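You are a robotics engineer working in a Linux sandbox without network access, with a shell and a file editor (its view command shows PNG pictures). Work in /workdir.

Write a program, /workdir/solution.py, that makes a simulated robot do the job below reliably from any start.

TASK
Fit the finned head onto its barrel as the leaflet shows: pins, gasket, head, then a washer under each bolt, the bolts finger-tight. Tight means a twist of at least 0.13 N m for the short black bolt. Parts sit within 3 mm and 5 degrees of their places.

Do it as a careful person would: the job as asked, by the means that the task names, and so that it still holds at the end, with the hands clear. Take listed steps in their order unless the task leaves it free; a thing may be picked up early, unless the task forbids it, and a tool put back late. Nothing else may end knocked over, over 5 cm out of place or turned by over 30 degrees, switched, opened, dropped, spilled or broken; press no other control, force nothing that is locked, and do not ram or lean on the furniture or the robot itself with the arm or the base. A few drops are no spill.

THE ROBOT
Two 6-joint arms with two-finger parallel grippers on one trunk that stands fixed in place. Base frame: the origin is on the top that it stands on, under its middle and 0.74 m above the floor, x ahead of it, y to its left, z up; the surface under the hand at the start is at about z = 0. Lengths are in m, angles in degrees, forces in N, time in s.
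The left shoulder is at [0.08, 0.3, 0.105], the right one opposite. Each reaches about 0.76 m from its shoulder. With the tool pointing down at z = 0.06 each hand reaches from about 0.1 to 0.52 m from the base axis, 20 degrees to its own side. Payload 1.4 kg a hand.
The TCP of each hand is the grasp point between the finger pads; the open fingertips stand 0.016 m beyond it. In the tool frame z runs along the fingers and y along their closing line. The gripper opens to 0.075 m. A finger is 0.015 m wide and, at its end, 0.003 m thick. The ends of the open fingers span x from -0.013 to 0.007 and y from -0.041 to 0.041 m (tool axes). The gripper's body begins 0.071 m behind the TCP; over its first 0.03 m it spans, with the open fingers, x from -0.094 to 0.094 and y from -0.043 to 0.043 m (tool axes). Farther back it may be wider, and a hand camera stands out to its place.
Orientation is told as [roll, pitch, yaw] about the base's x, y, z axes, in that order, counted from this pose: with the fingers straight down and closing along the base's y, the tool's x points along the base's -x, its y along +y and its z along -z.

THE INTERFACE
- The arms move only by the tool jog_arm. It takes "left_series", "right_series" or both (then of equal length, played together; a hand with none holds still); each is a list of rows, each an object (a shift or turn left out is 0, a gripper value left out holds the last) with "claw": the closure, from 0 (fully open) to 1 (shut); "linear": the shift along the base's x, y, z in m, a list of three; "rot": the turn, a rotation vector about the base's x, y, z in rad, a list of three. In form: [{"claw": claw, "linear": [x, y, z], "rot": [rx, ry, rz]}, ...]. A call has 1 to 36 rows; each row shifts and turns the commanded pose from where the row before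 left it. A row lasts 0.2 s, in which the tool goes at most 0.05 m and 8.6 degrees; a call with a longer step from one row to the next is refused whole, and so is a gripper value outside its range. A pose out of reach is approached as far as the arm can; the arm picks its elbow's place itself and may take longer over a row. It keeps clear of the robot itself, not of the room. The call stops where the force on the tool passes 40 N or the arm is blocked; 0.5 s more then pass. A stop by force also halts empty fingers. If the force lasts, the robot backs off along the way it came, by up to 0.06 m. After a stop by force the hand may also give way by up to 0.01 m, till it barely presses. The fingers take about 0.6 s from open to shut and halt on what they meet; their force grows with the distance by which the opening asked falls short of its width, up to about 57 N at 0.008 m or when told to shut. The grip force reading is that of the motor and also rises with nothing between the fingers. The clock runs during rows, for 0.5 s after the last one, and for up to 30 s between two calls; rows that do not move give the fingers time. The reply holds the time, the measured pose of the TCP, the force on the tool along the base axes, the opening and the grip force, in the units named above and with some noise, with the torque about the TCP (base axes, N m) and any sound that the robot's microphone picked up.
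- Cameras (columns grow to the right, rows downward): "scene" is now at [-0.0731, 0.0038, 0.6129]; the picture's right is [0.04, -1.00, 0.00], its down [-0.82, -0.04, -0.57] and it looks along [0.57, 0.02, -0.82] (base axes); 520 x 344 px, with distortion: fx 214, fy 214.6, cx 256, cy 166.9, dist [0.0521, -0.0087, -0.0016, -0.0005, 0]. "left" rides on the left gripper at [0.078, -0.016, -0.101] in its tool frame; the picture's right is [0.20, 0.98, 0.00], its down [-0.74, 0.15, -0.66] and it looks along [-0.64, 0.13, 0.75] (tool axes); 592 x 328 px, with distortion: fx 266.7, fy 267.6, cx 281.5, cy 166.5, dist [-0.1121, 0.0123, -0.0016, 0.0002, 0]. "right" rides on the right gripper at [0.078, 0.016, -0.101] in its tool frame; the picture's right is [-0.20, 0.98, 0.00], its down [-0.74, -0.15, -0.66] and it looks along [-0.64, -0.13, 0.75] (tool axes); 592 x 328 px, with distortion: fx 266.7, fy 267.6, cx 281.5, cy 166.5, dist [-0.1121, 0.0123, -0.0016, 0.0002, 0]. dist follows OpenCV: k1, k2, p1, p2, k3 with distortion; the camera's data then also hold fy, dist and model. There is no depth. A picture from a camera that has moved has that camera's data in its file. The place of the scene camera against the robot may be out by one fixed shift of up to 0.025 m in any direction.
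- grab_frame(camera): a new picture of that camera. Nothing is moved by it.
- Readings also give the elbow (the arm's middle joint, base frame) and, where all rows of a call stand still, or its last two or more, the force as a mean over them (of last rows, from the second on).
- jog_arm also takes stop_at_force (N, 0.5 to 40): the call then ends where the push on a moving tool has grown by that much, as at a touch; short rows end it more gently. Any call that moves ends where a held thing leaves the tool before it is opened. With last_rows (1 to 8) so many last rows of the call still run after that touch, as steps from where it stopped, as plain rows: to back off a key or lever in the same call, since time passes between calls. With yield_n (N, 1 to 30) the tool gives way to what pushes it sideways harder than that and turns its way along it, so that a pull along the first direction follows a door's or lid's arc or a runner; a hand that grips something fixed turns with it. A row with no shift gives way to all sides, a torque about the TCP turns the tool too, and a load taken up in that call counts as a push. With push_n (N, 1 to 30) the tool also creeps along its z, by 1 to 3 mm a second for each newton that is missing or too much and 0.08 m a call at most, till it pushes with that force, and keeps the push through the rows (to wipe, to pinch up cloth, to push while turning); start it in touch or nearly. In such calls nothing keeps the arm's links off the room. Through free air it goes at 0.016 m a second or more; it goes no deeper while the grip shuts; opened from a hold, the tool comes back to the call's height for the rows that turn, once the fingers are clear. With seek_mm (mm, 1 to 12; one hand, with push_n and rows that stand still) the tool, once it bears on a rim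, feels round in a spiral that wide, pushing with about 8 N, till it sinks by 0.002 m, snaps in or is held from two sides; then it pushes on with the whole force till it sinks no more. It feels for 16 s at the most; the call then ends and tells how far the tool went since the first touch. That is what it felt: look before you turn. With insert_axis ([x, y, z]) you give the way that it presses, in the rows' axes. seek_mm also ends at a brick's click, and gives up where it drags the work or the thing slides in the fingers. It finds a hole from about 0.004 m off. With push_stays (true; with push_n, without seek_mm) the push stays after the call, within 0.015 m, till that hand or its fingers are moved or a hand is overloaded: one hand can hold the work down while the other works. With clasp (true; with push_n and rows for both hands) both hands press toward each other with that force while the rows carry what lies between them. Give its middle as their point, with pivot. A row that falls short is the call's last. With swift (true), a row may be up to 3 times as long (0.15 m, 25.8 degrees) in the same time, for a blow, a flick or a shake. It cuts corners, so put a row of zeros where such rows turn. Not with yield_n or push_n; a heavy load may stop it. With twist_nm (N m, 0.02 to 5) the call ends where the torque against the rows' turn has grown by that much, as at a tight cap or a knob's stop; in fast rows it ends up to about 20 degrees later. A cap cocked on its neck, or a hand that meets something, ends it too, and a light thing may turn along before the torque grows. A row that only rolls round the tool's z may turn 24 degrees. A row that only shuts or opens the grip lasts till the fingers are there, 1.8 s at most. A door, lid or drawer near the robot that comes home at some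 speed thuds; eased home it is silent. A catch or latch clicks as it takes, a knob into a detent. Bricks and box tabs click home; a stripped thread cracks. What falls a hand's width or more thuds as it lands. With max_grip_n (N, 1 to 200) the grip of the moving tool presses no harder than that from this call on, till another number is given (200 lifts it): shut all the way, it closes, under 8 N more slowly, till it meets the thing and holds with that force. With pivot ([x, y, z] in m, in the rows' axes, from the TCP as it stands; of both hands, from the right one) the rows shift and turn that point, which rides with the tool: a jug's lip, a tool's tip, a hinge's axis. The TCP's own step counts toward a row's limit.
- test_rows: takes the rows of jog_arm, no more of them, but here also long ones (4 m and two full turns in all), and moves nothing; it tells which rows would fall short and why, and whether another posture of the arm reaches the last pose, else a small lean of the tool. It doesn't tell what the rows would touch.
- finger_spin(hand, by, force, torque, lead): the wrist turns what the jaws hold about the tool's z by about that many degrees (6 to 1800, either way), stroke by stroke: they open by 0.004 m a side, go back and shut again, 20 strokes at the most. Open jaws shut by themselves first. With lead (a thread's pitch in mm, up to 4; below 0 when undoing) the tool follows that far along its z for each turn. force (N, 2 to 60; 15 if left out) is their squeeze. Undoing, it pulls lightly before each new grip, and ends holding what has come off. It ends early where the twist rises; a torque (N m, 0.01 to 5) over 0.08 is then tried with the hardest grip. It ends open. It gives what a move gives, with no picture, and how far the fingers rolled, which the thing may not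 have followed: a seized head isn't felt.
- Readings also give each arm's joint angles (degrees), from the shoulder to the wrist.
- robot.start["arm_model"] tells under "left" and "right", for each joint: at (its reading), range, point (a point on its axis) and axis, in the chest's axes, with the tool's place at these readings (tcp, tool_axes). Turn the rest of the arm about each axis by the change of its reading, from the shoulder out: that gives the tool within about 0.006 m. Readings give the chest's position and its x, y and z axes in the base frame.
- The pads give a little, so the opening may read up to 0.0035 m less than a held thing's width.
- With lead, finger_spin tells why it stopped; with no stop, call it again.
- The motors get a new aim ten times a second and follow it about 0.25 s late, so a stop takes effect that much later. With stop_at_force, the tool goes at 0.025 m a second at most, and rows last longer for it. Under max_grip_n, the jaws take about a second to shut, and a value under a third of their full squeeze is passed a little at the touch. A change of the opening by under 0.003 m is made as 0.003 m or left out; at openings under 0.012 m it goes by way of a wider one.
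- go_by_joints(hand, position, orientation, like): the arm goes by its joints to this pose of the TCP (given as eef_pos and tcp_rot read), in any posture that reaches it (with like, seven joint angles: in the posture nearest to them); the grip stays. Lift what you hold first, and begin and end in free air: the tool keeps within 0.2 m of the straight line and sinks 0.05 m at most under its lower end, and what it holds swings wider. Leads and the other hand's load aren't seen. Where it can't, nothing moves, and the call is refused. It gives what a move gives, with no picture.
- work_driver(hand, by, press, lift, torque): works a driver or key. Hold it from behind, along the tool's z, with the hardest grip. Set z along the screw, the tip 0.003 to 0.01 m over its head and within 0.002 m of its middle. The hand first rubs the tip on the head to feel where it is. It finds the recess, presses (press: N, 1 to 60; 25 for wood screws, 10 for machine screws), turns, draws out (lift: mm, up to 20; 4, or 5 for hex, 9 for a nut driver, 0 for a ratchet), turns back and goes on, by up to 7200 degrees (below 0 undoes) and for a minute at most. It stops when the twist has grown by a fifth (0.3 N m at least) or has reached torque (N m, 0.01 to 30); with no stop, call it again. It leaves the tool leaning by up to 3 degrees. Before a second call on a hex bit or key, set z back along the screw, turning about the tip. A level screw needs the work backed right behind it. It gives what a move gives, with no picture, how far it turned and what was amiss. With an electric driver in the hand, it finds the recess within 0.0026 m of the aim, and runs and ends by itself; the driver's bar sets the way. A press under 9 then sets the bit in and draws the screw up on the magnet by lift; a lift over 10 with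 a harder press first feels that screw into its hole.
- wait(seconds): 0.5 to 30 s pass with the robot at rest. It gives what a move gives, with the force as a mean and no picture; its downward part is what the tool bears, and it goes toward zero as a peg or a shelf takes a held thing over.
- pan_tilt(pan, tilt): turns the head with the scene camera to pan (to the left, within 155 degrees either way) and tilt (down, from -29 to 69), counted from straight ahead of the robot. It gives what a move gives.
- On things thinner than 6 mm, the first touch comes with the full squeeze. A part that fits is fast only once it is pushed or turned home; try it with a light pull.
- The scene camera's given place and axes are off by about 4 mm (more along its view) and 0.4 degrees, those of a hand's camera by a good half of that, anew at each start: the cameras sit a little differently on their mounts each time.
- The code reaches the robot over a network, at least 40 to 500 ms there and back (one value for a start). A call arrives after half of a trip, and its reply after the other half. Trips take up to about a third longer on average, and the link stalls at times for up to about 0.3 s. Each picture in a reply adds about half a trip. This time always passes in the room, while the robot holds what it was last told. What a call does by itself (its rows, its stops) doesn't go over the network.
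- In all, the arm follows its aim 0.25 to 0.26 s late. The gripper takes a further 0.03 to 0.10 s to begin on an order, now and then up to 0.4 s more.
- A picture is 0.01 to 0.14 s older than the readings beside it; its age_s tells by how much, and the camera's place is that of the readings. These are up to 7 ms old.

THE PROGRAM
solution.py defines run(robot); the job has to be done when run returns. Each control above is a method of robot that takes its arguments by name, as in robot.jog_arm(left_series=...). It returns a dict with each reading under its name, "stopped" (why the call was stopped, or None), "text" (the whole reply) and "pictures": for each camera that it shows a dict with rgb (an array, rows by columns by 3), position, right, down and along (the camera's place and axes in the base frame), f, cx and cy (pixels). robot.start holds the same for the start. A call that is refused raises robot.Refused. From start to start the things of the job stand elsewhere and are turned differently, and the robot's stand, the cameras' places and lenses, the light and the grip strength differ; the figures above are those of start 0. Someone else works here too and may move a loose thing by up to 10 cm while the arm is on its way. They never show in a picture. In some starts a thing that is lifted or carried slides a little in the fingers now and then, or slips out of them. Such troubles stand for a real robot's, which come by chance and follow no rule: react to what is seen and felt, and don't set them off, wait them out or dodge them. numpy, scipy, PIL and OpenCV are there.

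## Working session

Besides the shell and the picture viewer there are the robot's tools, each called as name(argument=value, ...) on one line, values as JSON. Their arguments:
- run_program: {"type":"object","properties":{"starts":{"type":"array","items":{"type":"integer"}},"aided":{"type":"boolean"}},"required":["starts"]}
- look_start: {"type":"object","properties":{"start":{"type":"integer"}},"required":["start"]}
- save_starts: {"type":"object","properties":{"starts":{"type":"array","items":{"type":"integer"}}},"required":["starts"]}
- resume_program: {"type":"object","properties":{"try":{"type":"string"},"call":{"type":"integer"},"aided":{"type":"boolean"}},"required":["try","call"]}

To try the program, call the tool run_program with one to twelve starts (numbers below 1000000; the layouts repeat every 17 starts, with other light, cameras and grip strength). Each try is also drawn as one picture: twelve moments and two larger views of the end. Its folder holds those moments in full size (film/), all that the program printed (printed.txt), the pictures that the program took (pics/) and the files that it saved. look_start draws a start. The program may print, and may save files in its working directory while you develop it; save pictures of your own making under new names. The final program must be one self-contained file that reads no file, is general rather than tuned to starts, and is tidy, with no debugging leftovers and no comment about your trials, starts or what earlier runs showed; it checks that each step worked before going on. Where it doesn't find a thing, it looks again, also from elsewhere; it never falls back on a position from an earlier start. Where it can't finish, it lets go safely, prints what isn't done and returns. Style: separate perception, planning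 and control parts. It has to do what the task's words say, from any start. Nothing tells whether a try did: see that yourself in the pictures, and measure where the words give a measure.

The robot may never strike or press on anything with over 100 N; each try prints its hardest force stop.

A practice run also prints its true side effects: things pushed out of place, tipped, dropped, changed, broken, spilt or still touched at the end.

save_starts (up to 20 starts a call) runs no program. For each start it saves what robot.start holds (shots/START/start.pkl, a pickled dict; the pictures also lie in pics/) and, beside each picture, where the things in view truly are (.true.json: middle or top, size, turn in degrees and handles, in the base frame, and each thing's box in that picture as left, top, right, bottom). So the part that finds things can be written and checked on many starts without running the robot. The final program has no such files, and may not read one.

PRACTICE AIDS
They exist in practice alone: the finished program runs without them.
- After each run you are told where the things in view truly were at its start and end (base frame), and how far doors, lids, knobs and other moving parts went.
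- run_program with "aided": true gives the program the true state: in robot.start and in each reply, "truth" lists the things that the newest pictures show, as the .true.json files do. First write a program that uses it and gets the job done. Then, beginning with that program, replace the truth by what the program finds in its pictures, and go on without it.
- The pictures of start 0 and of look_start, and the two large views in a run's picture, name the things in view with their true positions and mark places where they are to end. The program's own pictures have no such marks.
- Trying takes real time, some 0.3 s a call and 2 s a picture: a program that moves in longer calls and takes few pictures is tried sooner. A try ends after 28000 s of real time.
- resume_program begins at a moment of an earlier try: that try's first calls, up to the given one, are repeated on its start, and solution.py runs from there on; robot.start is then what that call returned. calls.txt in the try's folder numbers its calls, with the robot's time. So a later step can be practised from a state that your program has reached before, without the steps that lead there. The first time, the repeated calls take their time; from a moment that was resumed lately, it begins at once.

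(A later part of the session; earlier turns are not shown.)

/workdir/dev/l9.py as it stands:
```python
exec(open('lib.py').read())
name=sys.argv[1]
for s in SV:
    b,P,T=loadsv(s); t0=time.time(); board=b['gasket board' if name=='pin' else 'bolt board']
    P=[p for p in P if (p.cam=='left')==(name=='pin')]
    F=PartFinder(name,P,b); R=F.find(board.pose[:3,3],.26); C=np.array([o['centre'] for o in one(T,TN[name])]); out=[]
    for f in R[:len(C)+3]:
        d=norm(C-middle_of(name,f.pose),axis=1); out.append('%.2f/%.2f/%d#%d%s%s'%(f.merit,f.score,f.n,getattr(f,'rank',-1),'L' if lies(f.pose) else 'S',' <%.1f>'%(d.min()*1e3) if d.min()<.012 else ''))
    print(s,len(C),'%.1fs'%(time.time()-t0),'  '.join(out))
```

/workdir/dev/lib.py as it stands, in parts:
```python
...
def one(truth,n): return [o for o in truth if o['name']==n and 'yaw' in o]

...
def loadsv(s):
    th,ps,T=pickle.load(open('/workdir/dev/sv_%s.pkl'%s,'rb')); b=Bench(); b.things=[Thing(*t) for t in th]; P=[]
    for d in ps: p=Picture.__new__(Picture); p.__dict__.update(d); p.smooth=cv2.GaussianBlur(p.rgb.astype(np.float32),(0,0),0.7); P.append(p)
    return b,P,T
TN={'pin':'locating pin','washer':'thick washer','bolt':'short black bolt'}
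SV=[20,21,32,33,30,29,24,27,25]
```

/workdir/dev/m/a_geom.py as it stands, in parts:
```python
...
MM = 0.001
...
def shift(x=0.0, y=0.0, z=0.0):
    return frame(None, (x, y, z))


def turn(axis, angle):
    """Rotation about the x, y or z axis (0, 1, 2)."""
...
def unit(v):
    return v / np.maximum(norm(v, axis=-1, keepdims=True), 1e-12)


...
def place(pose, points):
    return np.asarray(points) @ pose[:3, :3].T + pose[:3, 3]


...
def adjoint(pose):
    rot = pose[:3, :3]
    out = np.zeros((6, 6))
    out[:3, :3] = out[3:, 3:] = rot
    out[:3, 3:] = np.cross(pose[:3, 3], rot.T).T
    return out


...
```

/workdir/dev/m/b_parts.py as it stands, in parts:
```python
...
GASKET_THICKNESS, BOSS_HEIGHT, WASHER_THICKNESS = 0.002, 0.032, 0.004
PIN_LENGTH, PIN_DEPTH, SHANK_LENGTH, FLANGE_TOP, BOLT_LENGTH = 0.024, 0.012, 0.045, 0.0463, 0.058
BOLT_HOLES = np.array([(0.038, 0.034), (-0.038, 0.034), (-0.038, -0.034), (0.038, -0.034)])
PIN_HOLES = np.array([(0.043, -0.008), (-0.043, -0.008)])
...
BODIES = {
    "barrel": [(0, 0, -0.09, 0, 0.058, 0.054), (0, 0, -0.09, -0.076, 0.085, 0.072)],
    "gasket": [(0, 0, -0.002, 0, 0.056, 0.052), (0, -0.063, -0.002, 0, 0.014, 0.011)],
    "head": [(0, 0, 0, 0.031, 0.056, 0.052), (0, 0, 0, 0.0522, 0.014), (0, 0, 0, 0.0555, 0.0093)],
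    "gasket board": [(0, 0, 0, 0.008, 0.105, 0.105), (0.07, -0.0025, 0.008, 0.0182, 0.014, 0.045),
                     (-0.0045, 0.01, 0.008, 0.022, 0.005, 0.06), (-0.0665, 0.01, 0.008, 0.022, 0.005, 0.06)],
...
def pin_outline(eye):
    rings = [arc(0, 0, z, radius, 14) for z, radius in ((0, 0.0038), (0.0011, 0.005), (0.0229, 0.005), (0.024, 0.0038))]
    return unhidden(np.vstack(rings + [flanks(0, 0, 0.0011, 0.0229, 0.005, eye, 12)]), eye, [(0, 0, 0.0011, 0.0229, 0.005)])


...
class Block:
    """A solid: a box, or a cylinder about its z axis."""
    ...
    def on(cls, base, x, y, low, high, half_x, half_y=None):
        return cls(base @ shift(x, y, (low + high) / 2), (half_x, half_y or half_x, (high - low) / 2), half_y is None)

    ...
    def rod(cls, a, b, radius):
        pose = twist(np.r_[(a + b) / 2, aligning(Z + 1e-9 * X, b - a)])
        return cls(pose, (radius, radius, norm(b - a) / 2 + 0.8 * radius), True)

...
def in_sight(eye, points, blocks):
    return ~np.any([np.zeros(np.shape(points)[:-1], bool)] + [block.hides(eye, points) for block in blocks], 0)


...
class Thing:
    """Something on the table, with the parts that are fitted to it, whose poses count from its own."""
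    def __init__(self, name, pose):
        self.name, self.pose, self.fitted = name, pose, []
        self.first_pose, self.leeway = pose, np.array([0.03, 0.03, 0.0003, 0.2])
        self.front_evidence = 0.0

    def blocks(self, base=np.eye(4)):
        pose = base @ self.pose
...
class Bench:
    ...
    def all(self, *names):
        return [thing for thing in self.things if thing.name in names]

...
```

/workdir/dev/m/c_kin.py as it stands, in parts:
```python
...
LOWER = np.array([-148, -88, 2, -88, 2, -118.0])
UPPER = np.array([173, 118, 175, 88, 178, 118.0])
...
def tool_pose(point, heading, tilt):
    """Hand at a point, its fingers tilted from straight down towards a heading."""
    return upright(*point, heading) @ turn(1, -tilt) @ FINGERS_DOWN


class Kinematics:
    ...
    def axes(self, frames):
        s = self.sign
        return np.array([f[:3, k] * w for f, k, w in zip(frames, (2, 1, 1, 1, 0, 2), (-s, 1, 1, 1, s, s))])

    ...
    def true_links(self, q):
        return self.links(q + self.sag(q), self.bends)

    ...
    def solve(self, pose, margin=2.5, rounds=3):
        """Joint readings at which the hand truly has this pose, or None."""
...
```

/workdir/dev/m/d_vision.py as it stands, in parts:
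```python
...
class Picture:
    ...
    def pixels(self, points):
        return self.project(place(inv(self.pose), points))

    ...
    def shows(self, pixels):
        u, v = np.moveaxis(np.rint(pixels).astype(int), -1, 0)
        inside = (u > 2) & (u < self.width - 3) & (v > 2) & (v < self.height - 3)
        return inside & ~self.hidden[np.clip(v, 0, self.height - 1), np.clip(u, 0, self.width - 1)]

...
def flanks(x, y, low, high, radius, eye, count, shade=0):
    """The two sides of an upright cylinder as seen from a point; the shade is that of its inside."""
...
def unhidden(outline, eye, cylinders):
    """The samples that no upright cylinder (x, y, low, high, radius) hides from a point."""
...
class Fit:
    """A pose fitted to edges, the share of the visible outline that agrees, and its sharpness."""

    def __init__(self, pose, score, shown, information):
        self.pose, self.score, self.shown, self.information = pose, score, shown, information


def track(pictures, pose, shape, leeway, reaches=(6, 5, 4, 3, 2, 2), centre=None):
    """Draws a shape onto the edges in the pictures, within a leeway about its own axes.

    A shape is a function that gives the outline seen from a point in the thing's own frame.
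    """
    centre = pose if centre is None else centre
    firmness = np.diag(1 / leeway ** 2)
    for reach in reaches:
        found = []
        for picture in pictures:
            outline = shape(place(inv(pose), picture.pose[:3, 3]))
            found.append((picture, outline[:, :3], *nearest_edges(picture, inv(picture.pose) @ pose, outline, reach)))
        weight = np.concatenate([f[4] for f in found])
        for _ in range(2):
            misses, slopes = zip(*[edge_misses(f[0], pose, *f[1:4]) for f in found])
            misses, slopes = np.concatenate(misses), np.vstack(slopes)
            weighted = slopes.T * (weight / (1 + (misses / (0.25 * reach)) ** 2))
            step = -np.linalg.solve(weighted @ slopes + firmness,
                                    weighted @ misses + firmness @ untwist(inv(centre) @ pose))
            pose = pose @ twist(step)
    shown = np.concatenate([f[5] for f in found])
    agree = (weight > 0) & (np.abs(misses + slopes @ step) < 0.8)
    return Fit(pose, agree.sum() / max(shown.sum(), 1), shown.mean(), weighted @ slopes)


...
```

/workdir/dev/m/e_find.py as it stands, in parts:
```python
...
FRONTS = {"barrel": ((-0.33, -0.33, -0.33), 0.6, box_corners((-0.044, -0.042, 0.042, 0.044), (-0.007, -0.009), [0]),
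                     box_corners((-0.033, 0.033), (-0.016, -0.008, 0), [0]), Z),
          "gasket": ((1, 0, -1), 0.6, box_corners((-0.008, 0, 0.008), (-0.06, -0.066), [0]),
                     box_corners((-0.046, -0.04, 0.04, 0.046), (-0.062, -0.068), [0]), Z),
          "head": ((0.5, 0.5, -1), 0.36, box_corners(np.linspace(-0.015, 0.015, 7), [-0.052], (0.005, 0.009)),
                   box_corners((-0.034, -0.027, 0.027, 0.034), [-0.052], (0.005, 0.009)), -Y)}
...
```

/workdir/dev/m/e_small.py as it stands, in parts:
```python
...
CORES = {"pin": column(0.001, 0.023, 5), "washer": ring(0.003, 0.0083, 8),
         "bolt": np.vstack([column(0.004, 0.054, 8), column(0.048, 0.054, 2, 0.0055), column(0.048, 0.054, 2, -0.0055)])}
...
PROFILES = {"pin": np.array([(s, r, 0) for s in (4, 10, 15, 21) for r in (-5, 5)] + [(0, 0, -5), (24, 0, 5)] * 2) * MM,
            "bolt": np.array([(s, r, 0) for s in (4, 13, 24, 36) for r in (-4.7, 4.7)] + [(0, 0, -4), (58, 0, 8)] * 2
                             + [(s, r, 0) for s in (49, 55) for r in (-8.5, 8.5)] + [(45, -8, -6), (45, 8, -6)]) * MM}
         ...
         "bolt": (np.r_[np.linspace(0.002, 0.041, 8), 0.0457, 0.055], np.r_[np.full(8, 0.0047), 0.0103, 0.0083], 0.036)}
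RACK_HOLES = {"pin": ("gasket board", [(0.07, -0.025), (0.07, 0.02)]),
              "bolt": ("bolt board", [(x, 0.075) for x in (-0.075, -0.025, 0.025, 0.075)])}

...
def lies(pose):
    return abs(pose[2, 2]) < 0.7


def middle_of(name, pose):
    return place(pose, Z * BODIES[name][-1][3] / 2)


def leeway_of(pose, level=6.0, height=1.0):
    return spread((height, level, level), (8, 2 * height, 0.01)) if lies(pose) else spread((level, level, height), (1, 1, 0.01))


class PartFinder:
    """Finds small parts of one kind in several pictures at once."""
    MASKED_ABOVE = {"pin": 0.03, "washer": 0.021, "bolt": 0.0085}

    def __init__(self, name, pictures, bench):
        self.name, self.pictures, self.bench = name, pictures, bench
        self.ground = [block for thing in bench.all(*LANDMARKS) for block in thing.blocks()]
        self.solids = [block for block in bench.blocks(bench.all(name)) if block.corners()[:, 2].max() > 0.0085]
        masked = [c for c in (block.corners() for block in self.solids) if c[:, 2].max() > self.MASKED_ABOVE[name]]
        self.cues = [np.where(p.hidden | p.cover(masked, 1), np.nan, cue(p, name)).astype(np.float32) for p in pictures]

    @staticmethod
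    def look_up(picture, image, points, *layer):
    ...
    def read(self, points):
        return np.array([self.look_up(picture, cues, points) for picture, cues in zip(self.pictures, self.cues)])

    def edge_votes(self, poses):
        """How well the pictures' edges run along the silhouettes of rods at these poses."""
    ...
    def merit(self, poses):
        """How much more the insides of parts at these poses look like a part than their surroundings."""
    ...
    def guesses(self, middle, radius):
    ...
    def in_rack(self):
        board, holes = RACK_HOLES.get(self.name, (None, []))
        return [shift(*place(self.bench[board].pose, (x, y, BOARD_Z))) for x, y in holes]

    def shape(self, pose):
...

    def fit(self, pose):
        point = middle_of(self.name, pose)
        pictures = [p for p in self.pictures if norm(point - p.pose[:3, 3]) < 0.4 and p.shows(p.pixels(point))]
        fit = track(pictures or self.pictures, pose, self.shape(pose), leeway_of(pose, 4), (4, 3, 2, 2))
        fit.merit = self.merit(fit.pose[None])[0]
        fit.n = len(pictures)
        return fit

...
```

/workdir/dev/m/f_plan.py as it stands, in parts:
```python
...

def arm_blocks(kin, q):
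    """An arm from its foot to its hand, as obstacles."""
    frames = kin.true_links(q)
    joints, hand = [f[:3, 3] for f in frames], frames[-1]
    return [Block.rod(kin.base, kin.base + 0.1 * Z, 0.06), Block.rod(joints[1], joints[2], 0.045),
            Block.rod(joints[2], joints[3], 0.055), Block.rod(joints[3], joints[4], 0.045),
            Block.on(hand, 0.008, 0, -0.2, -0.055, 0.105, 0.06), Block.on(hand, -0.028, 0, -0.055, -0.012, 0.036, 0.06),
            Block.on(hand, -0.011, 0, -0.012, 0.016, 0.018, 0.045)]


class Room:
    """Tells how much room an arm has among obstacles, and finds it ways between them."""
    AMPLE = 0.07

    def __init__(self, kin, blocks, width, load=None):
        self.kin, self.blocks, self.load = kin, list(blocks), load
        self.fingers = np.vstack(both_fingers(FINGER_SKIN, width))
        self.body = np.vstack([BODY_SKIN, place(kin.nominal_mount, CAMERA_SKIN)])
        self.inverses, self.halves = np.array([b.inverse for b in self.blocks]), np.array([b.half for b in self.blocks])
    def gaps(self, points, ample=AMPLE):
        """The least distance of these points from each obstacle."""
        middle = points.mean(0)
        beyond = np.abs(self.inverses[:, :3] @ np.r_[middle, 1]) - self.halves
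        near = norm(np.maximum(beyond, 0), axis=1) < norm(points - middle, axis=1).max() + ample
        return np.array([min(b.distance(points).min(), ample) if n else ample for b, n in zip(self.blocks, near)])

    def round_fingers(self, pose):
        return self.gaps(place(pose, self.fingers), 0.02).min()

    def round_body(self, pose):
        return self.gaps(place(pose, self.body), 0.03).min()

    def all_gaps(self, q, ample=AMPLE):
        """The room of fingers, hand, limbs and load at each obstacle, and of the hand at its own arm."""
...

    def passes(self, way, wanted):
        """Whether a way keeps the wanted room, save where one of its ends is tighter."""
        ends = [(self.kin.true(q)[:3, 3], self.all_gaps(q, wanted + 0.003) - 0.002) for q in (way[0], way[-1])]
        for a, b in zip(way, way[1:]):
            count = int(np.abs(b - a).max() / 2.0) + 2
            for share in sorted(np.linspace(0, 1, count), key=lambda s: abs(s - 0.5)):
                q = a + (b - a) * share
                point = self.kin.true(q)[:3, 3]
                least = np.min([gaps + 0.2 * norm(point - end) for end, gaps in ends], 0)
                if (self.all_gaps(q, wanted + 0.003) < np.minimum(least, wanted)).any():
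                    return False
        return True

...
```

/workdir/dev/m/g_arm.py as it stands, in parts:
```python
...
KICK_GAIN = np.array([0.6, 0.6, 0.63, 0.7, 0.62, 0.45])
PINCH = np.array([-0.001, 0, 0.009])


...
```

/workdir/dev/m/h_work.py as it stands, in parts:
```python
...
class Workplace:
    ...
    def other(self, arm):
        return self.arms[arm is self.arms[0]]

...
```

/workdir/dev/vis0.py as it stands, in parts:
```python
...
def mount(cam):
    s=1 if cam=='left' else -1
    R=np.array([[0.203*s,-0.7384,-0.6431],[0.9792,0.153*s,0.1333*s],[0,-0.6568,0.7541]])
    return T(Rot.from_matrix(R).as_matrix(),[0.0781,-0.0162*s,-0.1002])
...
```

View /workdir/v/a.png

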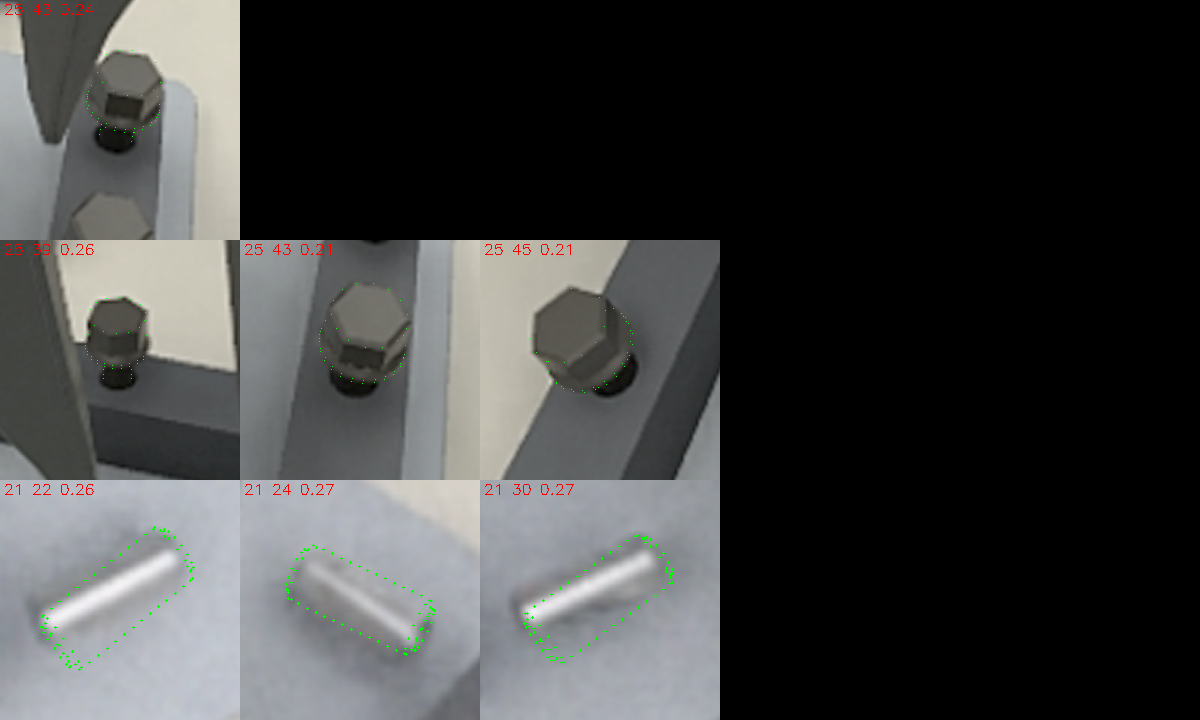

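```bash
cd /workdir/dev; cat xlib.py | cut -c1-220; cat x8.py x9.py | cut -c1-220
```

```text
class XJob:
    def __init__(s, robot):
        s.robot = robot; s.arms = {k: Arm(robot, k) for k in ('left', 'right')}
        s.cal = Calibration([a.kin for a in s.arms.values()]); s.marks = {}
        b, g, h = tr(s, 'barrel')[0], tr(s, 'head gasket')[0], tr(s, 'cylinder head')[0]
        for n, p in (('barrel', upright(*b['centre'][:2], DECK_Z, b['yaw'])), ('gasket', upright(*g['centre'][:2], GASKET_Z, g['yaw']) @ shift(0, 0.011, 0)),
                     ('head', upright(*h['centre'][:2], BOARD_Z, h['yaw']))):
            s.marks[n] = Landmark(n, p); s.marks[n].leeway = np.array([.0005, .0005, .0003, .008])
        s.things = {}
        s.remember()

    def remember(s):
        for n in set(o['name'] for o in s.robot.truth):
            L = [o for o in s.robot.truth if o['name'] == n and 'yaw' in o]
            if len(L) >= len(s.things.get(n, [])): s.things[n] = L

    def blocks(s, arm, skip=()):
        other = [a for a in s.arms.values() if a is not arm][0]
        B = [TABLE, MAST] + arm_blocks(other.kin, other.q)
        b = s.marks['barrel'].pose
        B += [Block.on(b, 0, 0, -0.09, 0, 0.06, 0.056), Block.on(b, 0, 0, -0.09, -0.075, 0.085, 0.072)]
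        if 'gasket' not in skip: B.append(Block.on(s.marks['gasket'].pose, 0, -0.011, -0.016, 0, 0.056, 0.063))
        if 'head' not in skip: B += [Block.on(s.marks['head'].pose, 0, 0, 0, 0.030, 0.056, 0.052), Block.on(s.marks['head'].pose, 0, 0, 0, 0.056, 0.014, 0.014)]
        for n, L in s.things.items():
            for o in L:
                if any(o is k for k in skip) or n in skip: continue
                P = upright(*o['centre'][:2], 0, o['yaw'])
                if n == 'leaflet': B.append(Block(P @ shift(0, 0, 0.133) @ turn(0, -25), (0.21, 0.05, 0.14)))
                elif 'board' in n:
                    B.append(Block.on(P, 0, 0, 0, 0.008, o['size'][0] / 2, o['size'][1] / 2))
                    if 'bolt' in n: B += [Block.on(P, 0, 0.075, 0, 0.038, 0.1, 0.014)] + [Block.on(P, x, -0.021, 0, 0.016, 0.004, 0.06) for x in (0.0555, 0.1055)]
                elif n in ('locating pin', 'short black bolt', 'thick washer'):
                    r = 0.03 if o['tilt'] > 30 else o['size'][0] / 2
                    B.append(Block.on(P, 0, 0, 0, o['centre'][2] + (0.012 if o['tilt'] > 30 else o['size'][2] / 2), r, r))
        return B

    def room(s, arm, skip=(), width=None, load=None):
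        return Room(arm.kin, s.blocks(arm, skip), arm.width if width is None else width, load)

    def go(s, arm, q, skip=(), load=None, **k):
        arm.travel(s.room(arm, skip, load=load).route(arm.reading, q), **k)

    def sight(s, arm, name, pic=None, add=True):
        pic = pic or arm.picture(); m = s.marks[name]
        fit = locate(pic, [m.pose], SHAPES[name])
        say(s, arm.side, name, 'score %.2f shown %.2f' % (fit.score, fit.shown), untwist(inv(m.pose) @ fit.pose) / U6)
        if fit.score > 0.6 and add: s.cal.add(arm.kin, arm.q, m, pic, fit); pic.pose = arm.pose @ arm.kin.mount
        return fit, pic

    def calibrate(s, arm, name, count, room_needed):
        m = s.marks[name]; rng = np.random.default_rng(1); kin = arm.kin
        point = place(m.pose, (0, 0, 0.03 if name == 'head' else 0)); az = np.arctan2(*(point - kin.base)[1::-1]) / DEG
        for k in range(count):
            room = s.room(arm); C = []
            for _ in range(250):
                P = looking_at(kin, point, az + rng.uniform(-80, 80), rng.uniform(-10, 35), rng.uniform(-25, 25), rng.uniform(0.16, 0.25), rng.uniform(-15, 0))
                q = kin.solve(P, 4)
                if q is None or (P @ kin.mount)[2, 2] > -0.5: continue
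                C.append((s.cal.gain(kin, q, m) - 0.004 * np.abs(q - arm.q).max() - (0.03 * norm(q[4:] - (90, 0)) if k == 0 else 0), q))
            q = next(q for g, q in sorted(C, key=lambda c: -c[0]) if room.round_all(q) > room_needed - 1e-6)
            s.go(arm, q); s.sight(arm, name)

    def park(s, arm):
        s.go(arm, np.array([-25, -5, 75, 80, 90, 0.]))

    def best(s, arm, point, tilts, skip=(), width=0.03, at=(0, 0, 0.010), headings=None, up=(0.03,), load=None):
        kin = arm.kin; room = s.room(arm, skip, width, load); az = np.arctan2(*(np.array(point) - kin.base)[1::-1]) / DEG; C = []
        for t in tilts:
            for h in (az + np.arange(-110, 111, 10) if headings is None else headings):
                P = tool_pose(point, h, t) @ shift(*-np.array(at)); q = kin.solve(P, 4)
                if q is None or any(kin.solve(shift(0, 0, u) @ P, 3) is None for u in up): continue
                f, b = room.round_hand(P); c = min(f + 0.004, b - 0.004, room.round_arm(q), 0.012)
                C.append((c - 2e-5 * abs(wrap(h - az)) - 1e-4 * abs(t - tilts[0]), h, t, P, f, b))
        c = max(C, key=lambda c: c[0]); say(s, 'best', arm.side, 'head %.0f az %.0f tilt %.0f room %.1f %.1f' % (c[1], az, c[2], c[4] * 1e3, c[5] * 1e3), kin.solve(c[3]))
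        return c[3]

    def st(s, arm, tag, goal=None):
        r = arm.reply
        say(s, tag, arm.side, arm.pose[:3, 3] * 1e3, *(() if goal is None else ('err', gap(goal, arm.pose) / U6)), 'F', arm.force, 'T', arm.torque, 'w', arm.width, r[arm.side + '_gripper_force'])
        extra = [l for l in r['text'].split('\n') if not l.startswith(('left_', 'right_', 'time_s', 'chest', 'head pan', 'left joints', 'right joints'))]
        if extra: print('      |', ' '.join(extra))

    def watch(s, arm, point, avoid=(), heading=None, dist=0.17, tilt=25):
        kin = arm.kin; room = s.room(arm); room.blocks += list(avoid); az = np.arctan2(*(np.array(point) - kin.base)[1::-1]) / DEG; C = []
        for d in (dist, dist + 0.03, dist + 0.06, dist + 0.1):
            for h in np.arange(-60, 61, 15):
                for t in (tilt, tilt - 15, tilt + 10):
                    q = kin.solve(looking_at(kin, point, az + h, t, 0, d, -10), 4)
                    if q is not None and room.round_all(q) > 0.035: C.append((d + 3e-4 * abs(wrap(az + h - (az if heading is None else heading))) + 3e-4 * abs(t - tilt), q))
        s.go(arm, min(C, key=lambda c: c[0])[1])

    def show(s, *names):
        for n in names: say(s, n, *[(o['centre'], o['yaw'], o['tilt']) for o in tr(s, n)])

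    def align(s, arm, goal, tol=0.5, at=PINCH, **k):
        n = s.robot.n; e0 = gap(goal, arm.pose) / U6; ok = arm.settle(goal, at, tol, **k)
        say(s, 'aligned', ok, s.robot.n - n, 'from', e0, 'to', (place(arm.pose, at) - place(goal, at)) * 1e3, gap(goal, arm.pose)[3:] / DEG, 'kick', arm.extra_kick.ravel().round(1))

    def sink(s, arm, mm, force=10):
        p = arm.pose; arm.lower(mm * MM); s.st(arm, 'sunk', p)

    def pick(s, arm, P, width, skip=(), up=0.03, force=200):
        s.go(arm, arm.kin.solve(shift(0, 0, up) @ P), width=width); arm.picture()
        arm.slide(P); s.align(arm, P, 1.0, height_slack=1.0); arm.picture(); arm.grip(0, force); s.st(arm, 'grip', P); arm.picture()

    def inhand(s, arm, name, held, pic=None):
        pic = pic or arm.picture(); fit = locate(pic, [arm.pose @ held], SHAPES[name], 24); new = inv(arm.pose) @ fit.pose
        say(s, 'inhand', name, 'score %.2f shown %.2f' % (fit.score, fit.shown), untwist(inv(held) @ new) / U6); return new


def apex_pose(point, h, t, below):
    """wedge apex so far below the point, contact window centred"""
    P = tool_pose((0, 0, 0), h, t); apex = place(P, (0.006, 0, 0.0153)); d = np.array([np.cos(h * DEG), np.sin(h * DEG), 0])
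    off = 0.5 * (min(below / np.tan((t + 10) * DEG), 0.0125) - below * np.tan(t * DEG))
    return shift(*(np.array(point) - apex - Z * below - d * off)) @ P


def bolt_in(j, k, t=35):
    L, R = j.arms['left'], j.arms['right']; Hd = j.marks['head']; kin = R.kin
    b = [o for o in j.things['short black bolt'] if o['tilt'] < 30 and o['centre'][2] < 0.1][0]; c = np.array(b['centre'])
    hole = place(Hd.pose, (*BOLT_HOLES[k], 0.036)); az = np.arctan2(*(hole - kin.base)[1::-1]) / DEG
    room = j.room(R, [b], 0.032)
    C = [(min(*room.round_hand(P), 0.008) - 1e-5 * abs(h), h, P) for h in range(-60, 61, 30) for P in [apex_pose(c + Z * 0.027, h, t, 0.006)] if kin.solve(P, 4) is not None]
    cl, h, P = max(C, key=lambda c: c[0]); say(j, 'bolt', k, 'pick heading', h, 'room', cl)
    j.pick(R, P, 0.032); print(R.aim - R.reading); held = inv(R.pose) @ shift(*c - Z * 0.029); held[1, 3] = 0; at = held[:3, 3]
    R.slide(shift(0, 0, 0.045) @ P); R.picture(); j.show('black bolt'); j.things['short black bolt'].remove(b)
    G = tool_pose((0, 0, 0), az, t); G = shift(*(hole - place(G, at))) @ G
    j.go(R, kin.solve(shift(0, 0, 0.02) @ G), skip=[b], load=place(held, [(0, 0, 0)]))
    H = shift(0, 0, 0.004) @ G; R.slide(H); j.align(R, H, 0.4, at); R.picture(); j.show('black bolt'); say(j, 'hole', hole * 1e3)
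    L.picture()
    j.sink(R, 12); R.picture(); j.show('black bolt', 'washer'); L.picture()
    R.slide(shift(0, 0, -0.02) @ R.pose); j.st(R, 'deep'); R.picture(); j.show('black bolt', 'washer')
    R.grip(0.03); R.picture(); j.show('black bolt'); R.slide(shift(0, 0, 0.03) @ R.pose); R.picture(); L.picture()


def body(j):
    L, R = j.arms['left'], j.arms['right']; Hd = j.marks['head']
    j.things['thick washer'] = []
    j.watch(R, np.array((0.443, -0.19, 0.04)), dist=0.16, tilt=20)
    j.go(L, L.kin.solve(looking_at(L.kin, Hd.pose[:3, 3] + (0, 0, 0.04), -45, 40, 0, 0.29, -22))); print(L.pose[:3, 3]); L.picture()
    bolt_in(j, 2); bolt_in(j, 0); j.park(R)
    checkpoint(j, 'bolts_in')


def run(robot): dev_run(robot, XJob, body, '/workdir/runs/016_start6/ck_washers.pkl')


def body(j):
    L, R = j.arms['left'], j.arms['right']; Hd = j.marks['head']; kin = R.kin
    top = np.array((0.392, -0.0193, 0.140)); az = np.arctan2(*(top - kin.base)[1::-1]) / DEG; t = 24
    pose = lambda a, dz=0: apex_pose(top + Z * (dz - 0.003), az + a, t, 0.006)
    def stroke(a0, a1, step=7.4, **k):
        n = int(abs(a1 - a0) / step) + 1
        return R.follow([kin.solve(pose(a)) for a in np.linspace(a0, a1, n + 1)], **k)
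    hd = lambda: wrap(yaw_of(R.pose @ FINGERS_DOWN) - az)
    def info(tag):
        b = [o for o in tr(j, 'black bolt') if abs(o['centre'][1] + 0.019) < 0.01]
        say(j, tag, 'head %.1f' % hd(), 'pinch', (place(R.pose, PINCH) - place(pose(hd()), PINCH)) * 1e3, 'T', R.torque, 'F', R.force, 'w', R.width, R.reply['right_gripper_force'], 'lag', (R.aim - R.reading), [(o['centre
    R.picture()
    for tw in (0.2, 0.35, None):
        R.grip(0.028); R.regain_aim(); R.note(j.robot.wait(seconds=0.5)); stroke(hd(), 48); R.settle(pose(48), slack=1.5, height_slack=1.0, twist_slack=5); info('at')
        R.grip(0); info('grip')
        if tw: stroke(48, 8, 1.5, twist_nm=tw); info('turned %s' % tw); R.note(j.robot.wait(seconds=1)); info('wait')
        else:
            for a in range(48, 8, -4):
                n = 3; R.run([R.dragging(kin.solve(pose(a - 4)), kin.solve(pose(a - 4)) - kin.solve(pose(a)))] * 2); info('aim %d' % (a - 4))


def run(robot): dev_run(robot, XJob, body, '/workdir/runs/021_start6/ck_snug.pkl')
```

```bash
cd /workdir/dev; python3 - <<'E'
s=open('m/b_parts.py').read()
s=s.replace('''    return unhidden(np.vstack(rings + [flanks(0, 0, 0.0011, 0.0229, 0.005, eye, 12)]), eye, [(0, 0, 0.0011, 0.0229, 0.005)])
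''','''    outline = unhidden(np.vstack(rings + [flanks(0, 0, 0.0011, 0.0229, 0.005, eye, 12)]), eye, [(0, 0, 0.0011, 0.0229, 0.005)])
    streak = flanks(*unit(eye[:2]) * 0.0048, 0.0011, 0.0229, 0.0014, eye, 12, 1)
    return np.vstack([outline, streak]) if abs(unit(eye)[2]) < 0.45 else outline
''')
open('m/b_parts.py','w').write(s)
E
python3 l9.py pin | cut -c1-120; cat fake.py | head -60
```

```text
20 2 1.4s 0.27/0.93/3#0S <1.2>  0.40/0.76/3#1S <0.8>  0.55/0.35/3#3L  0.19/0.43/3#17L  0.10/0.38/6#4L
21 2 1.6s 0.65/0.67/3#1L <1.5>  0.56/0.54/2#0S <0.5>  0.65/0.36/0#21S  0.75/0.32/4#3S  0.39/0.33/4#9L
32 2 1.6s 0.46/0.85/4#1S <0.2>  0.83/0.65/5#0S <0.6>  0.04/0.53/3#-1S  0.59/0.19/5#6L  0.21/0.34/2#39L
33 2 1.7s 0.64/0.79/7#0S <0.4>  0.09/0.91/2#1S <0.6>  0.18/0.42/4#5L  0.30/0.37/2#2L  0.60/0.22/4#6L
30 2 1.5s 0.54/0.73/6#20S <0.9>  0.08/0.85/3#1S <0.9>  0.39/0.42/1#13L  0.14/0.44/6#7L  0.09/0.44/3#-1S
29 2 1.5s 0.52/0.67/3#0S <0.3>  0.55/0.65/4#1S <1.0>  0.41/0.57/1#6L  0.00/0.63/0#32L  0.20/0.39/4#13L
24 2 1.6s 0.58/0.85/5#0S <0.3>  0.43/0.76/4#1S <0.4>  0.53/0.39/4#2L  0.42/0.33/5#5L  0.23/0.36/3#20L
27 2 1.8s 0.77/0.79/5#0S <1.3>  0.67/0.75/6#1S <0.8>  0.27/0.78/2#20L  0.28/0.42/6#6L  0.21/0.40/6#2L
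25 2 1.5s 0.37/0.70/5#0S <1.5>  0.29/0.68/4#1S <0.3>  0.40/0.41/5#4L  0.29/0.43/2#14S  0.41/0.36/3#3L
import pickle,sys,numpy as np,time,json,os
exec(compile(open('/workdir/solution.py').read(),'/workdir/solution.py','exec'))
class Fake:
    class Refused(Exception): pass
    def __init__(s,n):
        s.start=pickle.load(open(f'/workdir/shots/{n}/start.pkl','rb')); T={}
        for c in ('scene','left','right'):
            d=json.load(open(f'/workdir/shots/{n}/pics/000_{c}.true.json'))
            for o in (d if isinstance(d,list) else d['things']):
                if 'yaw' in o: T[o['name'],tuple(o['centre'])]=o
        s.start['truth']=list(T.values()); s.kin={k:Kinematics(k) for k in('left','right')}; s.t=0
        s.P={k:s.kin[k].nominal(np.delete(s.start[k+'_joint angles'],2)) for k in s.kin}; s.w={k:.075 for k in s.kin}
    def reply(s):
        r={'stopped':None,'text':'','time_s':s.t,'truth':s.start['truth']}
        for k in s.kin:
            q=s.kin[k].solve_nominal(s.P[k]); r[k+'_joint angles']=list(np.insert(q,2,0)); r[k+'_eef_pos']=list(s.P[k][:3,3])
            r[k+'_tcp_rot']=list(Rotation.from_matrix((s.P[k]@FINGERS_DOWN)[:3,:3]).as_euler('xyz',degrees=True)); r[k+'_gripper_width']=s.w[k]; r[k+'_wrist_force']=r[k+'_wrist_torque']=[0,0,0]; r[k+'_gripper_force']=0
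        return r
    def jog_arm(s,**k):
        for a in s.kin:
            for row in k.get(a+'_series',[]):
                P=s.P[a]; s.P[a]=shift(*row['linear'])@turned_about(P,P[:3,3],np.array(row['rot'])); s.t+=.2
                if 'claw' in row: s.w[a]=.075*(1-row['claw'])
        s.t+=.8; return s.reply()
    def go_by_joints(s,hand,position,orientation,like): s.P[hand]=frame(Rotation.from_euler('xyz',orientation,degrees=True).as_matrix(),position)@FINGERS_DOWN; return s.reply()
    def wait(s,**k): return s.reply()
    def pan_tilt(s,**k): return s.reply()
    def grab_frame(s,camera): return {'pictures':{camera:s.start['pictures'][camera]},'truth':s.start['truth']}
if __name__=='__main__':
    os.makedirs('/tmp/fk',exist_ok=True); os.chdir('/tmp/fk'); run(Fake(int(sys.argv[1]))); sys.stdout=sys.__stdout__
```

```bash
cd /workdir/dev; python3 - <<'E'
s=open('m/d_vision.py').read()
s=s.replace('''    def __init__(self, pose, score, shown, information):
        self.pose, self.score, self.shown, self.information = pose, score, shown, information
''','''    def __init__(self, pose, agree, shown, information):
        self.pose, self.information = pose, information
        self.score, self.shown = agree.sum() / (shown.sum() + 5), shown.mean()
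        self.support = agree.sum() / (shown.sum() + 30)
''')
s=s.replace('''def track(pictures, pose, shape, leeway, reaches=(6, 5, 4, 3, 2, 2), centre=None):
    """Draws a shape onto the edges in the pictures, within a leeway about its own axes.
''','''def track(pictures, pose, shape, leeway, reaches=(6, 5, 4, 3, 2, 2), centre=None, pivot=(0, 0, 0)):
    """Draws a shape onto the edges in the pictures, within a leeway along its own axes and about a pivot.
''')
s=s.replace('''    firmness = np.diag(1 / leeway ** 2)
''','''    stiff = adjoint(inv(shift(*pivot))) / leeway[:, None]
    firmness = stiff.T @ stiff
''')
s=s.replace("return Fit(pose, agree.sum() / max(shown.sum(), 1), shown.mean(), weighted @ slopes)","return Fit(pose, agree, shown, weighted @ slopes)")
open('m/d_vision.py','w').write(s)

s=open('m/e_small.py').read()
a=s.index('    def fit(self')
s=s[:a]+'''    def fit(self, pose, bonus=0.0):
        """A part fitted from a guess; its trust tells how well its edges and its looks agree with the pictures."""
        point = middle_of(self.name, pose)
        pictures = [p for p in self.pictures if norm(point - p.pose[:3, 3]) < 0.4 and p.shows(p.pixels(point))]
        fit = track(pictures or self.pictures, pose, self.shape(pose), leeway_of(pose, 4), (4, 3, 2, 2))
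        part = Thing(self.name, fit.pose)
        part.trust = fit.support + 0.4 * self.merit(fit.pose[None])[0] + bonus
        return part

    def find(self, middle, radius, tries=40):
        """The parts round a place, the surest first."""
        poses = self.guesses(middle, radius)
        merits = self.merit(poses)
        parts = [self.fit(pose, self.RACK_BONUS[self.name]) for pose in self.in_rack()
                 if norm((pose[:3, 3] - middle)[:2]) < 1.4 * radius]
        if self.name in PROFILES:
            likely = np.argsort(-merits)[:20000]
            poses, merits = poses[likely], 0.4 * merits[likely] + self.edge_votes(poses[likely])
        middles = poses[:, :3, 3] + poses[:, :3, 2] * BODIES[self.name][-1][3] / 2
        for _ in range(tries):
            best = merits.argmax()
            parts.append(self.fit(poses[best]))
            apart = norm((middles - middles[best])[:, :2], axis=1)
            alike = poses[:, :3, 2] @ poses[best, :3, 2] > 0.92
            merits -= (apart < min(0.005, radius / 5)) * alike + 0.04 * (apart < 0.02)
        found = []
        for part in sorted(parts, key=lambda part: -part.trust):
            if all(norm(part.middle - other.middle) > 0.012 for other in found):
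                found.append(part)
        return found
'''
s=s.replace('''    MASKED_ABOVE = {"pin": 0.03, "washer": 0.021, "bolt": 0.0085}
''','''    MASKED_ABOVE = {"pin": 0.03, "washer": 0.021, "bolt": 0.0085}
    RACK_BONUS = {"pin": 0.0, "bolt": 0.3}
''')
s=s.replace('''def middle_of(name, pose):
    return place(pose, Z * BODIES[name][-1][3] / 2)


''','')
s=s.replace("point = middle_of(self.name, pose)\n","point = Thing(self.name, pose).middle\n")
open('m/e_small.py','w').write(s)

s=open('m/b_parts.py').read()
s=s.replace('''        self.front_evidence = 0.0

''','''        self.front_evidence = self.trust = 0.0

    @property
    def middle(self):
        return place(self.pose, Z * BODIES[self.name][-1][3] / 2)

''')
open('m/b_parts.py','w').write(s)

s=open('m/f_plan.py').read()
a=s.index('def arm_blocks'); b=s.index('class Room')
s=s[:a]+'''def arm_blocks(kin, q, width):
    """An arm from its foot to its hand, as obstacles."""
    frames = kin.true_links(q)
    joints, hand = [f[:3, 3] for f in frames], frames[-1]
    return [Block.rod(kin.base, kin.base + 0.1 * Z, 0.06), Block.rod(joints[1], joints[2], 0.045),
            Block.rod(joints[2], joints[3], 0.055), Block.rod(joints[3], joints[4], 0.045),
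            Block.on(hand, 0.008, 0, -0.2, -0.075, 0.105, 0.055),
            Block.on(hand, -0.035, 0, -0.075, -0.035, 0.043, max(width / 2 + 0.026, 0.055)),
            Block.on(hand, -0.02, 0, -0.035, -0.012, 0.027, width / 2 + 0.017),
            Block.on(hand, -0.01, 0, -0.012, 0.003, 0.017, width / 2 + 0.007),
            Block.on(hand, -0.003, 0, 0.003, 0.015, 0.01, width / 2 + 0.004)]


'''+s[b:]
s=s.replace('''    def round_fingers(self, pose):
        return self.gaps(place(pose, self.fingers), 0.02).min()

    def round_body(self, pose):
        return self.gaps(place(pose, self.body), 0.03).min()

''','')
s=s.replace('''    def passes(self, way, wanted):''','''    def strain(self, pose, lift):
        """How tight and awkward it is for the hand to come down to a pose; infinite where it can't."""
        fingers = np.minimum(*[self.gaps(place(shift(0, 0, up) @ pose, self.fingers), 0.005) for up in (0, 0.008)])
        if fingers.min() < -0.0012:
            return np.inf
        q, above = self.kin.solve(pose, 4, 1), self.kin.solve(shift(0, 0, lift) @ pose, 3, 1)
        if q is None or above is None:
            return np.inf
        rest = self.all_gaps(q, 0.02)[len(self.blocks):]
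        if rest.min() < 0.004:
            return np.inf
        limits = np.clip(1 - np.minimum(q - LOWER, UPPER - q) / 15, 0, 1)
        return (2 * ((1 - fingers / 0.005) ** 3).sum() + 2 * ((1 - np.minimum(rest, 0.02) / 0.02) ** 2).sum()
                + limits @ limits + 0.2 * (q[5] / 90) ** 2 + 0.3 * ((q[4] - 90) / 45) ** 2 + max(0, -q[1] / 40) ** 2)

    def passes(self, way, wanted):''')
open('m/f_plan.py','w').write(s)

open('m/f_grip.py','w').write('''

# ---------------------------------------------------------------- planning: grips

PINCH = np.array([-0.001, 0, 0.009])
PAD = np.array([(x, 0, z) for z in np.arange(3, 15.5, 0.5) for x in np.arange(6, -16, -0.5)
                if z < 14.4 + 0.16 * x and x > -6.5 - 0.88 * (13.5 - z)]) * MM
HOVER = 0.06


class Grip:
    """A way to hold a part: the hand's pose in the part's frame, its opening before, the width after, and a cost."""

    def __init__(self, pose, opening, width, cost=0.0):
        self.pose, self.opening, self.width, self.cost = pose, opening, width, cost


def pinch(lean, floor, top, aside=0.0):
    """The hand leaning on a round part, with its fingertips down to a floor and their pads round the part's axis."""
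    pose = tool_pose((0, 0, 0), 0, lean)
    pad = place(pose, PAD)
    rise = floor - pad[:, 2].min()
    return shift(-aside * np.sign(lean) - pad[pad[:, 2] + rise < top, 0].mean(), 0, rise) @ pose


def end_grips(floor, top, opening, width, asides):
    upright_grips = [Grip(pinch(lean, floor, top), opening, width, abs(lean - 22) / 60) for lean in (5, 15, 25, 35)]
    return upright_grips + [Grip(pinch(lean, floor, top, aside), opening, width, cost + aside / 0.005) for aside in asides
                            for lean, cost in ((44, 0.5), (52, 0.6), (60, 0.9), (-36, 0.9), (-45, 0.9))]


def side_grips(places, opening, width):
    """Grips across a rod that lies, good only for laying it down elsewhere."""
    return [Grip(shift(0, 0, s) @ turn(1, -90) @ tool_pose((0, 0, 0), heading, lean) @ shift(-0.002 * (lean > 0), 0, -0.011),
                 opening, width, k / 10 + abs(lean) / 100)
            for k, s in enumerate(places) for heading in (0, 180) for lean in (0, -12, 20)]


GRIPS = {"pin": end_grips(0.0135, PIN_LENGTH, 0.02, 0.0085, (0.001, 0.003)),
         "bolt": end_grips(0.049, BOLT_LENGTH, 0.028, 0.0165, (0, 0.002)),
         "washer": [Grip(pinch(lean, floor, WASHER_THICKNESS), 0.032, 0.022, cost + abs(lean - 15) / 60)
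                    for lean in (8, 16, 24, 32) for floor, cost in ((-0.002, 0), (0.0007, 0.8))],
         "gasket": [Grip(tool_pose((x, y, -0.001), heading, lean) @ shift(0.002, 0, -0.0095), 0.043, width, abs(lean - 12) / 60)
                    for lean in (0, 10, 20, 30) for x, y, width, headings in
                    ((0.0414, -0.003, 0.028, (90, 270)), (-0.0414, -0.003, 0.028, (90, 270)), (0, 0.0394, 0.024, (0, 180)))
                    for heading in headings],
         "head": [Grip(tool_pose((0, 0, 0.046), heading, lean) @ shift(*-PINCH), 0.044, 0.0274, abs(lean - 22) / 60)
                  for lean in (5, 15, 25, 33) for heading in range(0, 360, 15)]}
SIDE_GRIPS = {"pin": side_grips((0.012,), 0.019, 0.0085), "bolt": side_grips((0.031, 0.023, 0.015, 0.008), 0.018, 0.008)
              + side_grips((0.054,), 0.028, 0.0165)}


def like_poses(name, pose):
    """The poses in which a part looks the same."""
    if name in FRONTS:
        return [pose]
    ends = [np.eye(4)] if name == "bolt" else [np.eye(4), shift(0, 0, BODIES[name][0][3]) @ turn(1, 180)]
    return [pose @ end @ turn(2, spin) for end in ends for spin in range(0, 360, 10)]


class Transfer:
    """A plan for one arm to take a part with a grip and to set it down; the poses are the part's."""

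    def __init__(self, arm, grip, start, goal, cost):
        self.arm, self.grip, self.start, self.goal, self.cost = arm, grip, start, goal, cost


class GripPlanner:
    """Chooses how an arm takes and sets down a part among the given obstacles."""

    def __init__(self, arm, name, blocks):
        self.arm, self.name, self.blocks = arm, name, blocks
        self.rooms = {}

    def easiest(self, grip, poses, lift, raised=0.0):
        """The cost of the easiest of a part's poses for a grip, and that pose."""
        room = self.rooms.setdefault(grip.opening, Room(self.arm.kin, self.blocks, grip.opening))
        best = np.inf, None
        for pose in poses:
            hand = shift(0, 0, raised) @ pose @ grip.pose
            if hand[2, 2] < -0.45 and abs(hand[2, 1]) < 0.37:
                cost = room.strain(hand, lift) + 5 * hand[2, 1] ** 2
                if cost < best[0]:
                    eye = place(shift(0, 0, 0.03) @ hand, self.arm.kin.mount[:3, 3])
                    cost += 1.5 * (1 - in_sight(eye, place(pose, CORES.get(self.name, [Z * 0.05])) + 0.004 * Z,
                                                self.blocks).mean()) * (raised == 0)
                best = min(best, (cost, pose), key=lambda b: b[0])
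        return best

    def taking(self, grip, pose):
        return self.easiest(grip, like_poses(self.name, pose), HOVER)

    def setting(self, grip, goal):
        return self.easiest(grip, like_poses(self.name, goal)[:36], *SETTING[self.name])

    def transfer(self, start, goal, limit=np.inf):
        """The cheapest plan to bring the part from start to goal, if one costs less than a limit."""
        best = None
        for grip in sorted(GRIPS[self.name], key=lambda grip: grip.cost):
            take, first = self.taking(grip, start) if grip.cost < limit else (np.inf, None)
            put, last = self.setting(grip, goal) if grip.cost + take < limit else (np.inf, None)
            if grip.cost + take + put < limit:
                limit = grip.cost + take + put
                best = Transfer(self.arm, grip, first, last, limit)
        return best


SETTING = {"pin": (0.045, 0.003), "gasket": (0.04, 0.008), "head": (0.04, 0.001), "washer": (0.035, 0.005), "bolt": (0.05, 0.012)}
SEATS = {"pin": [shift(x, y, -PIN_DEPTH) for x, y in PIN_HOLES], "gasket": [shift(0, 0, GASKET_THICKNESS)],
         "head": [shift(0, 0, GASKET_THICKNESS)],
         "washer": [shift(x, y, GASKET_THICKNESS + BOSS_HEIGHT) for x, y in BOLT_HOLES],
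         "bolt": [shift(x, y, GASKET_THICKNESS + BOSS_HEIGHT + WASHER_THICKNESS - SHANK_LENGTH + 0.006) for x, y in BOLT_HOLES]}
''')
s=open('m/g_arm.py').read()
s=s.replace("PINCH = np.array([-0.001, 0, 0.009])\n","")
open('m/g_arm.py','w').write(s)
s=open('m/h_work.py').read()
s=s.replace("arm_blocks(other.kin, other.q)","arm_blocks(other.kin, other.q, other.width)")
open('m/h_work.py','w').write(s)
E
echo "a_geom c_kin d_vision b_parts e_find e_small e_calib f_plan f_grip g_arm h_work" > order.txt
cat > l9.py <<'E'
exec(open('lib.py').read())
for s in SV:
    b,P0,T=loadsv(s); parts=[]
    for name in ('washer','bolt','pin'):
        t0=time.time(); board=b['gasket board' if name=='pin' else 'bolt board']
        P=[p for p in P0 if (p.cam=='left')==(name=='pin')]
        F=PartFinder(name,P,b); R=F.find(board.pose[:3,3],.26); C=np.array([o['centre'] for o in one(T,TN[name])]); out=[]
        for f in R[:len(C)+2]:
            d=norm(C-f.middle,axis=1); out.append('%.2f%s%s'%(f.trust,'L' if lies(f.pose) else 'S',' <%.1f>'%(d.min()*1e3) if d.min()<.012 else ''))
        print(s,name,'%.1fs'%(time.time()-t0),'  '.join(out)); b.things+=R[:len(C)]
    pickle.dump([(t.name,t.pose) for t in b.things],open('bench_%d.pkl'%s,'wb'))
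E
python3 l9.py
```

```text
20 washer 0.8s 1.18S <0.6>  1.11S <0.5>  1.10S <0.8>  1.10S <0.6>  0.46S  0.45S <11.9>
20 bolt 3.7s 1.01L <0.9>  0.98L <1.1>  0.97L <0.6>  0.90L <1.1>  0.59L  0.54L
20 pin 1.5s 0.89S <1.2>  0.81S <0.8>  0.53L  0.44L
21 washer 0.9s 1.22S <0.3>  1.20S <0.3>  1.18S <0.3>  1.17S <0.3>  0.54S  0.43S
21 bolt 3.8s 1.02L <1.2>  0.98S <0.4>  0.94L <0.8>  0.82L <0.7>  0.57L  0.56L
21 pin 1.6s 0.86L <1.5>  0.66S <0.5>  0.58S  0.55S
32 washer 0.8s 1.13S <0.7>  1.12S <0.6>  1.11S <0.7>  1.06S <0.7>  0.46S  0.39S
32 bolt 4.8s 1.01L <0.8>  1.00L <0.7>  0.99S <0.6>  0.93L <1.7>  0.56L  0.56L
32 pin 1.7s 0.93S <0.2>  0.92S <0.6>  0.45S  0.41L
33 washer 0.9s 1.20S <1.2>  1.16S <0.6>  1.15S <0.7>  1.15S <1.1>  0.43S  0.43S
33 bolt 3.7s 1.04S <1.2>  1.03L <0.7>  0.99L <0.7>  0.96S <0.4>  0.55S  0.48L
33 pin 1.9s 0.99S <0.4>  0.71S <0.6>  0.44L  0.44L
30 washer 0.8s 1.18S <0.9>  1.16S <0.8>  1.11S <0.9>  1.11S <0.8>  0.54S <11.8>  0.39S
30 bolt 3.8s 1.01L <0.8>  0.99L <0.5>  0.97L <0.9>  0.83L <0.5>  0.66L  0.59L
30 pin 1.6s 0.89S <0.9>  0.76S <0.9>  0.46L  0.39S
29 washer 0.9s 1.20S <0.4>  1.20S <0.4>  1.19S <0.4>  1.18S <0.3>  0.54S  0.46S
29 bolt 3.7s 1.05L <0.8>  1.05L <1.7>  1.04L <0.6>  0.76L <2.0>  0.73L <11.5>  0.64L
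29 pin 1.7s 0.79S <1.0>  0.79S <0.3>  0.50L  0.43L
24 washer 0.7s 1.13S <0.8>  1.11S <1.0>  1.11S <1.0>  1.05S <0.8>  0.50S  0.50S
24 bolt 3.2s 1.05L <1.5>  1.03L <0.3>  0.97L <1.0>  0.83S <1.1>  0.55L  0.52S
24 pin 1.6s 1.01S <0.3>  0.85S <0.4>  0.55L  0.44L
27 washer 0.7s 1.19S <1.1>  1.15S <1.4>  1.15S <1.2>  1.12S <1.1>  0.41S  0.40S
27 bolt 3.4s 1.05L <0.6>  1.00L <1.4>  0.99L <1.1>  0.89S <1.0>  0.55L  0.55L
27 pin 1.7s 1.03S <1.3>  0.97S <0.8>  0.50L  0.46L
25 washer 0.8s 1.14S <0.5>  1.14S <0.6>  1.12S <0.6>  1.11S <0.5>  0.39S  0.39S
25 bolt 4.1s 1.04L <1.1>  1.03L <1.7>  0.98S <0.6>  0.56S <0.6>  0.54L  0.53L
25 pin 1.5s 0.78S <1.5>  0.72S <0.3>  0.54L  0.48L
```

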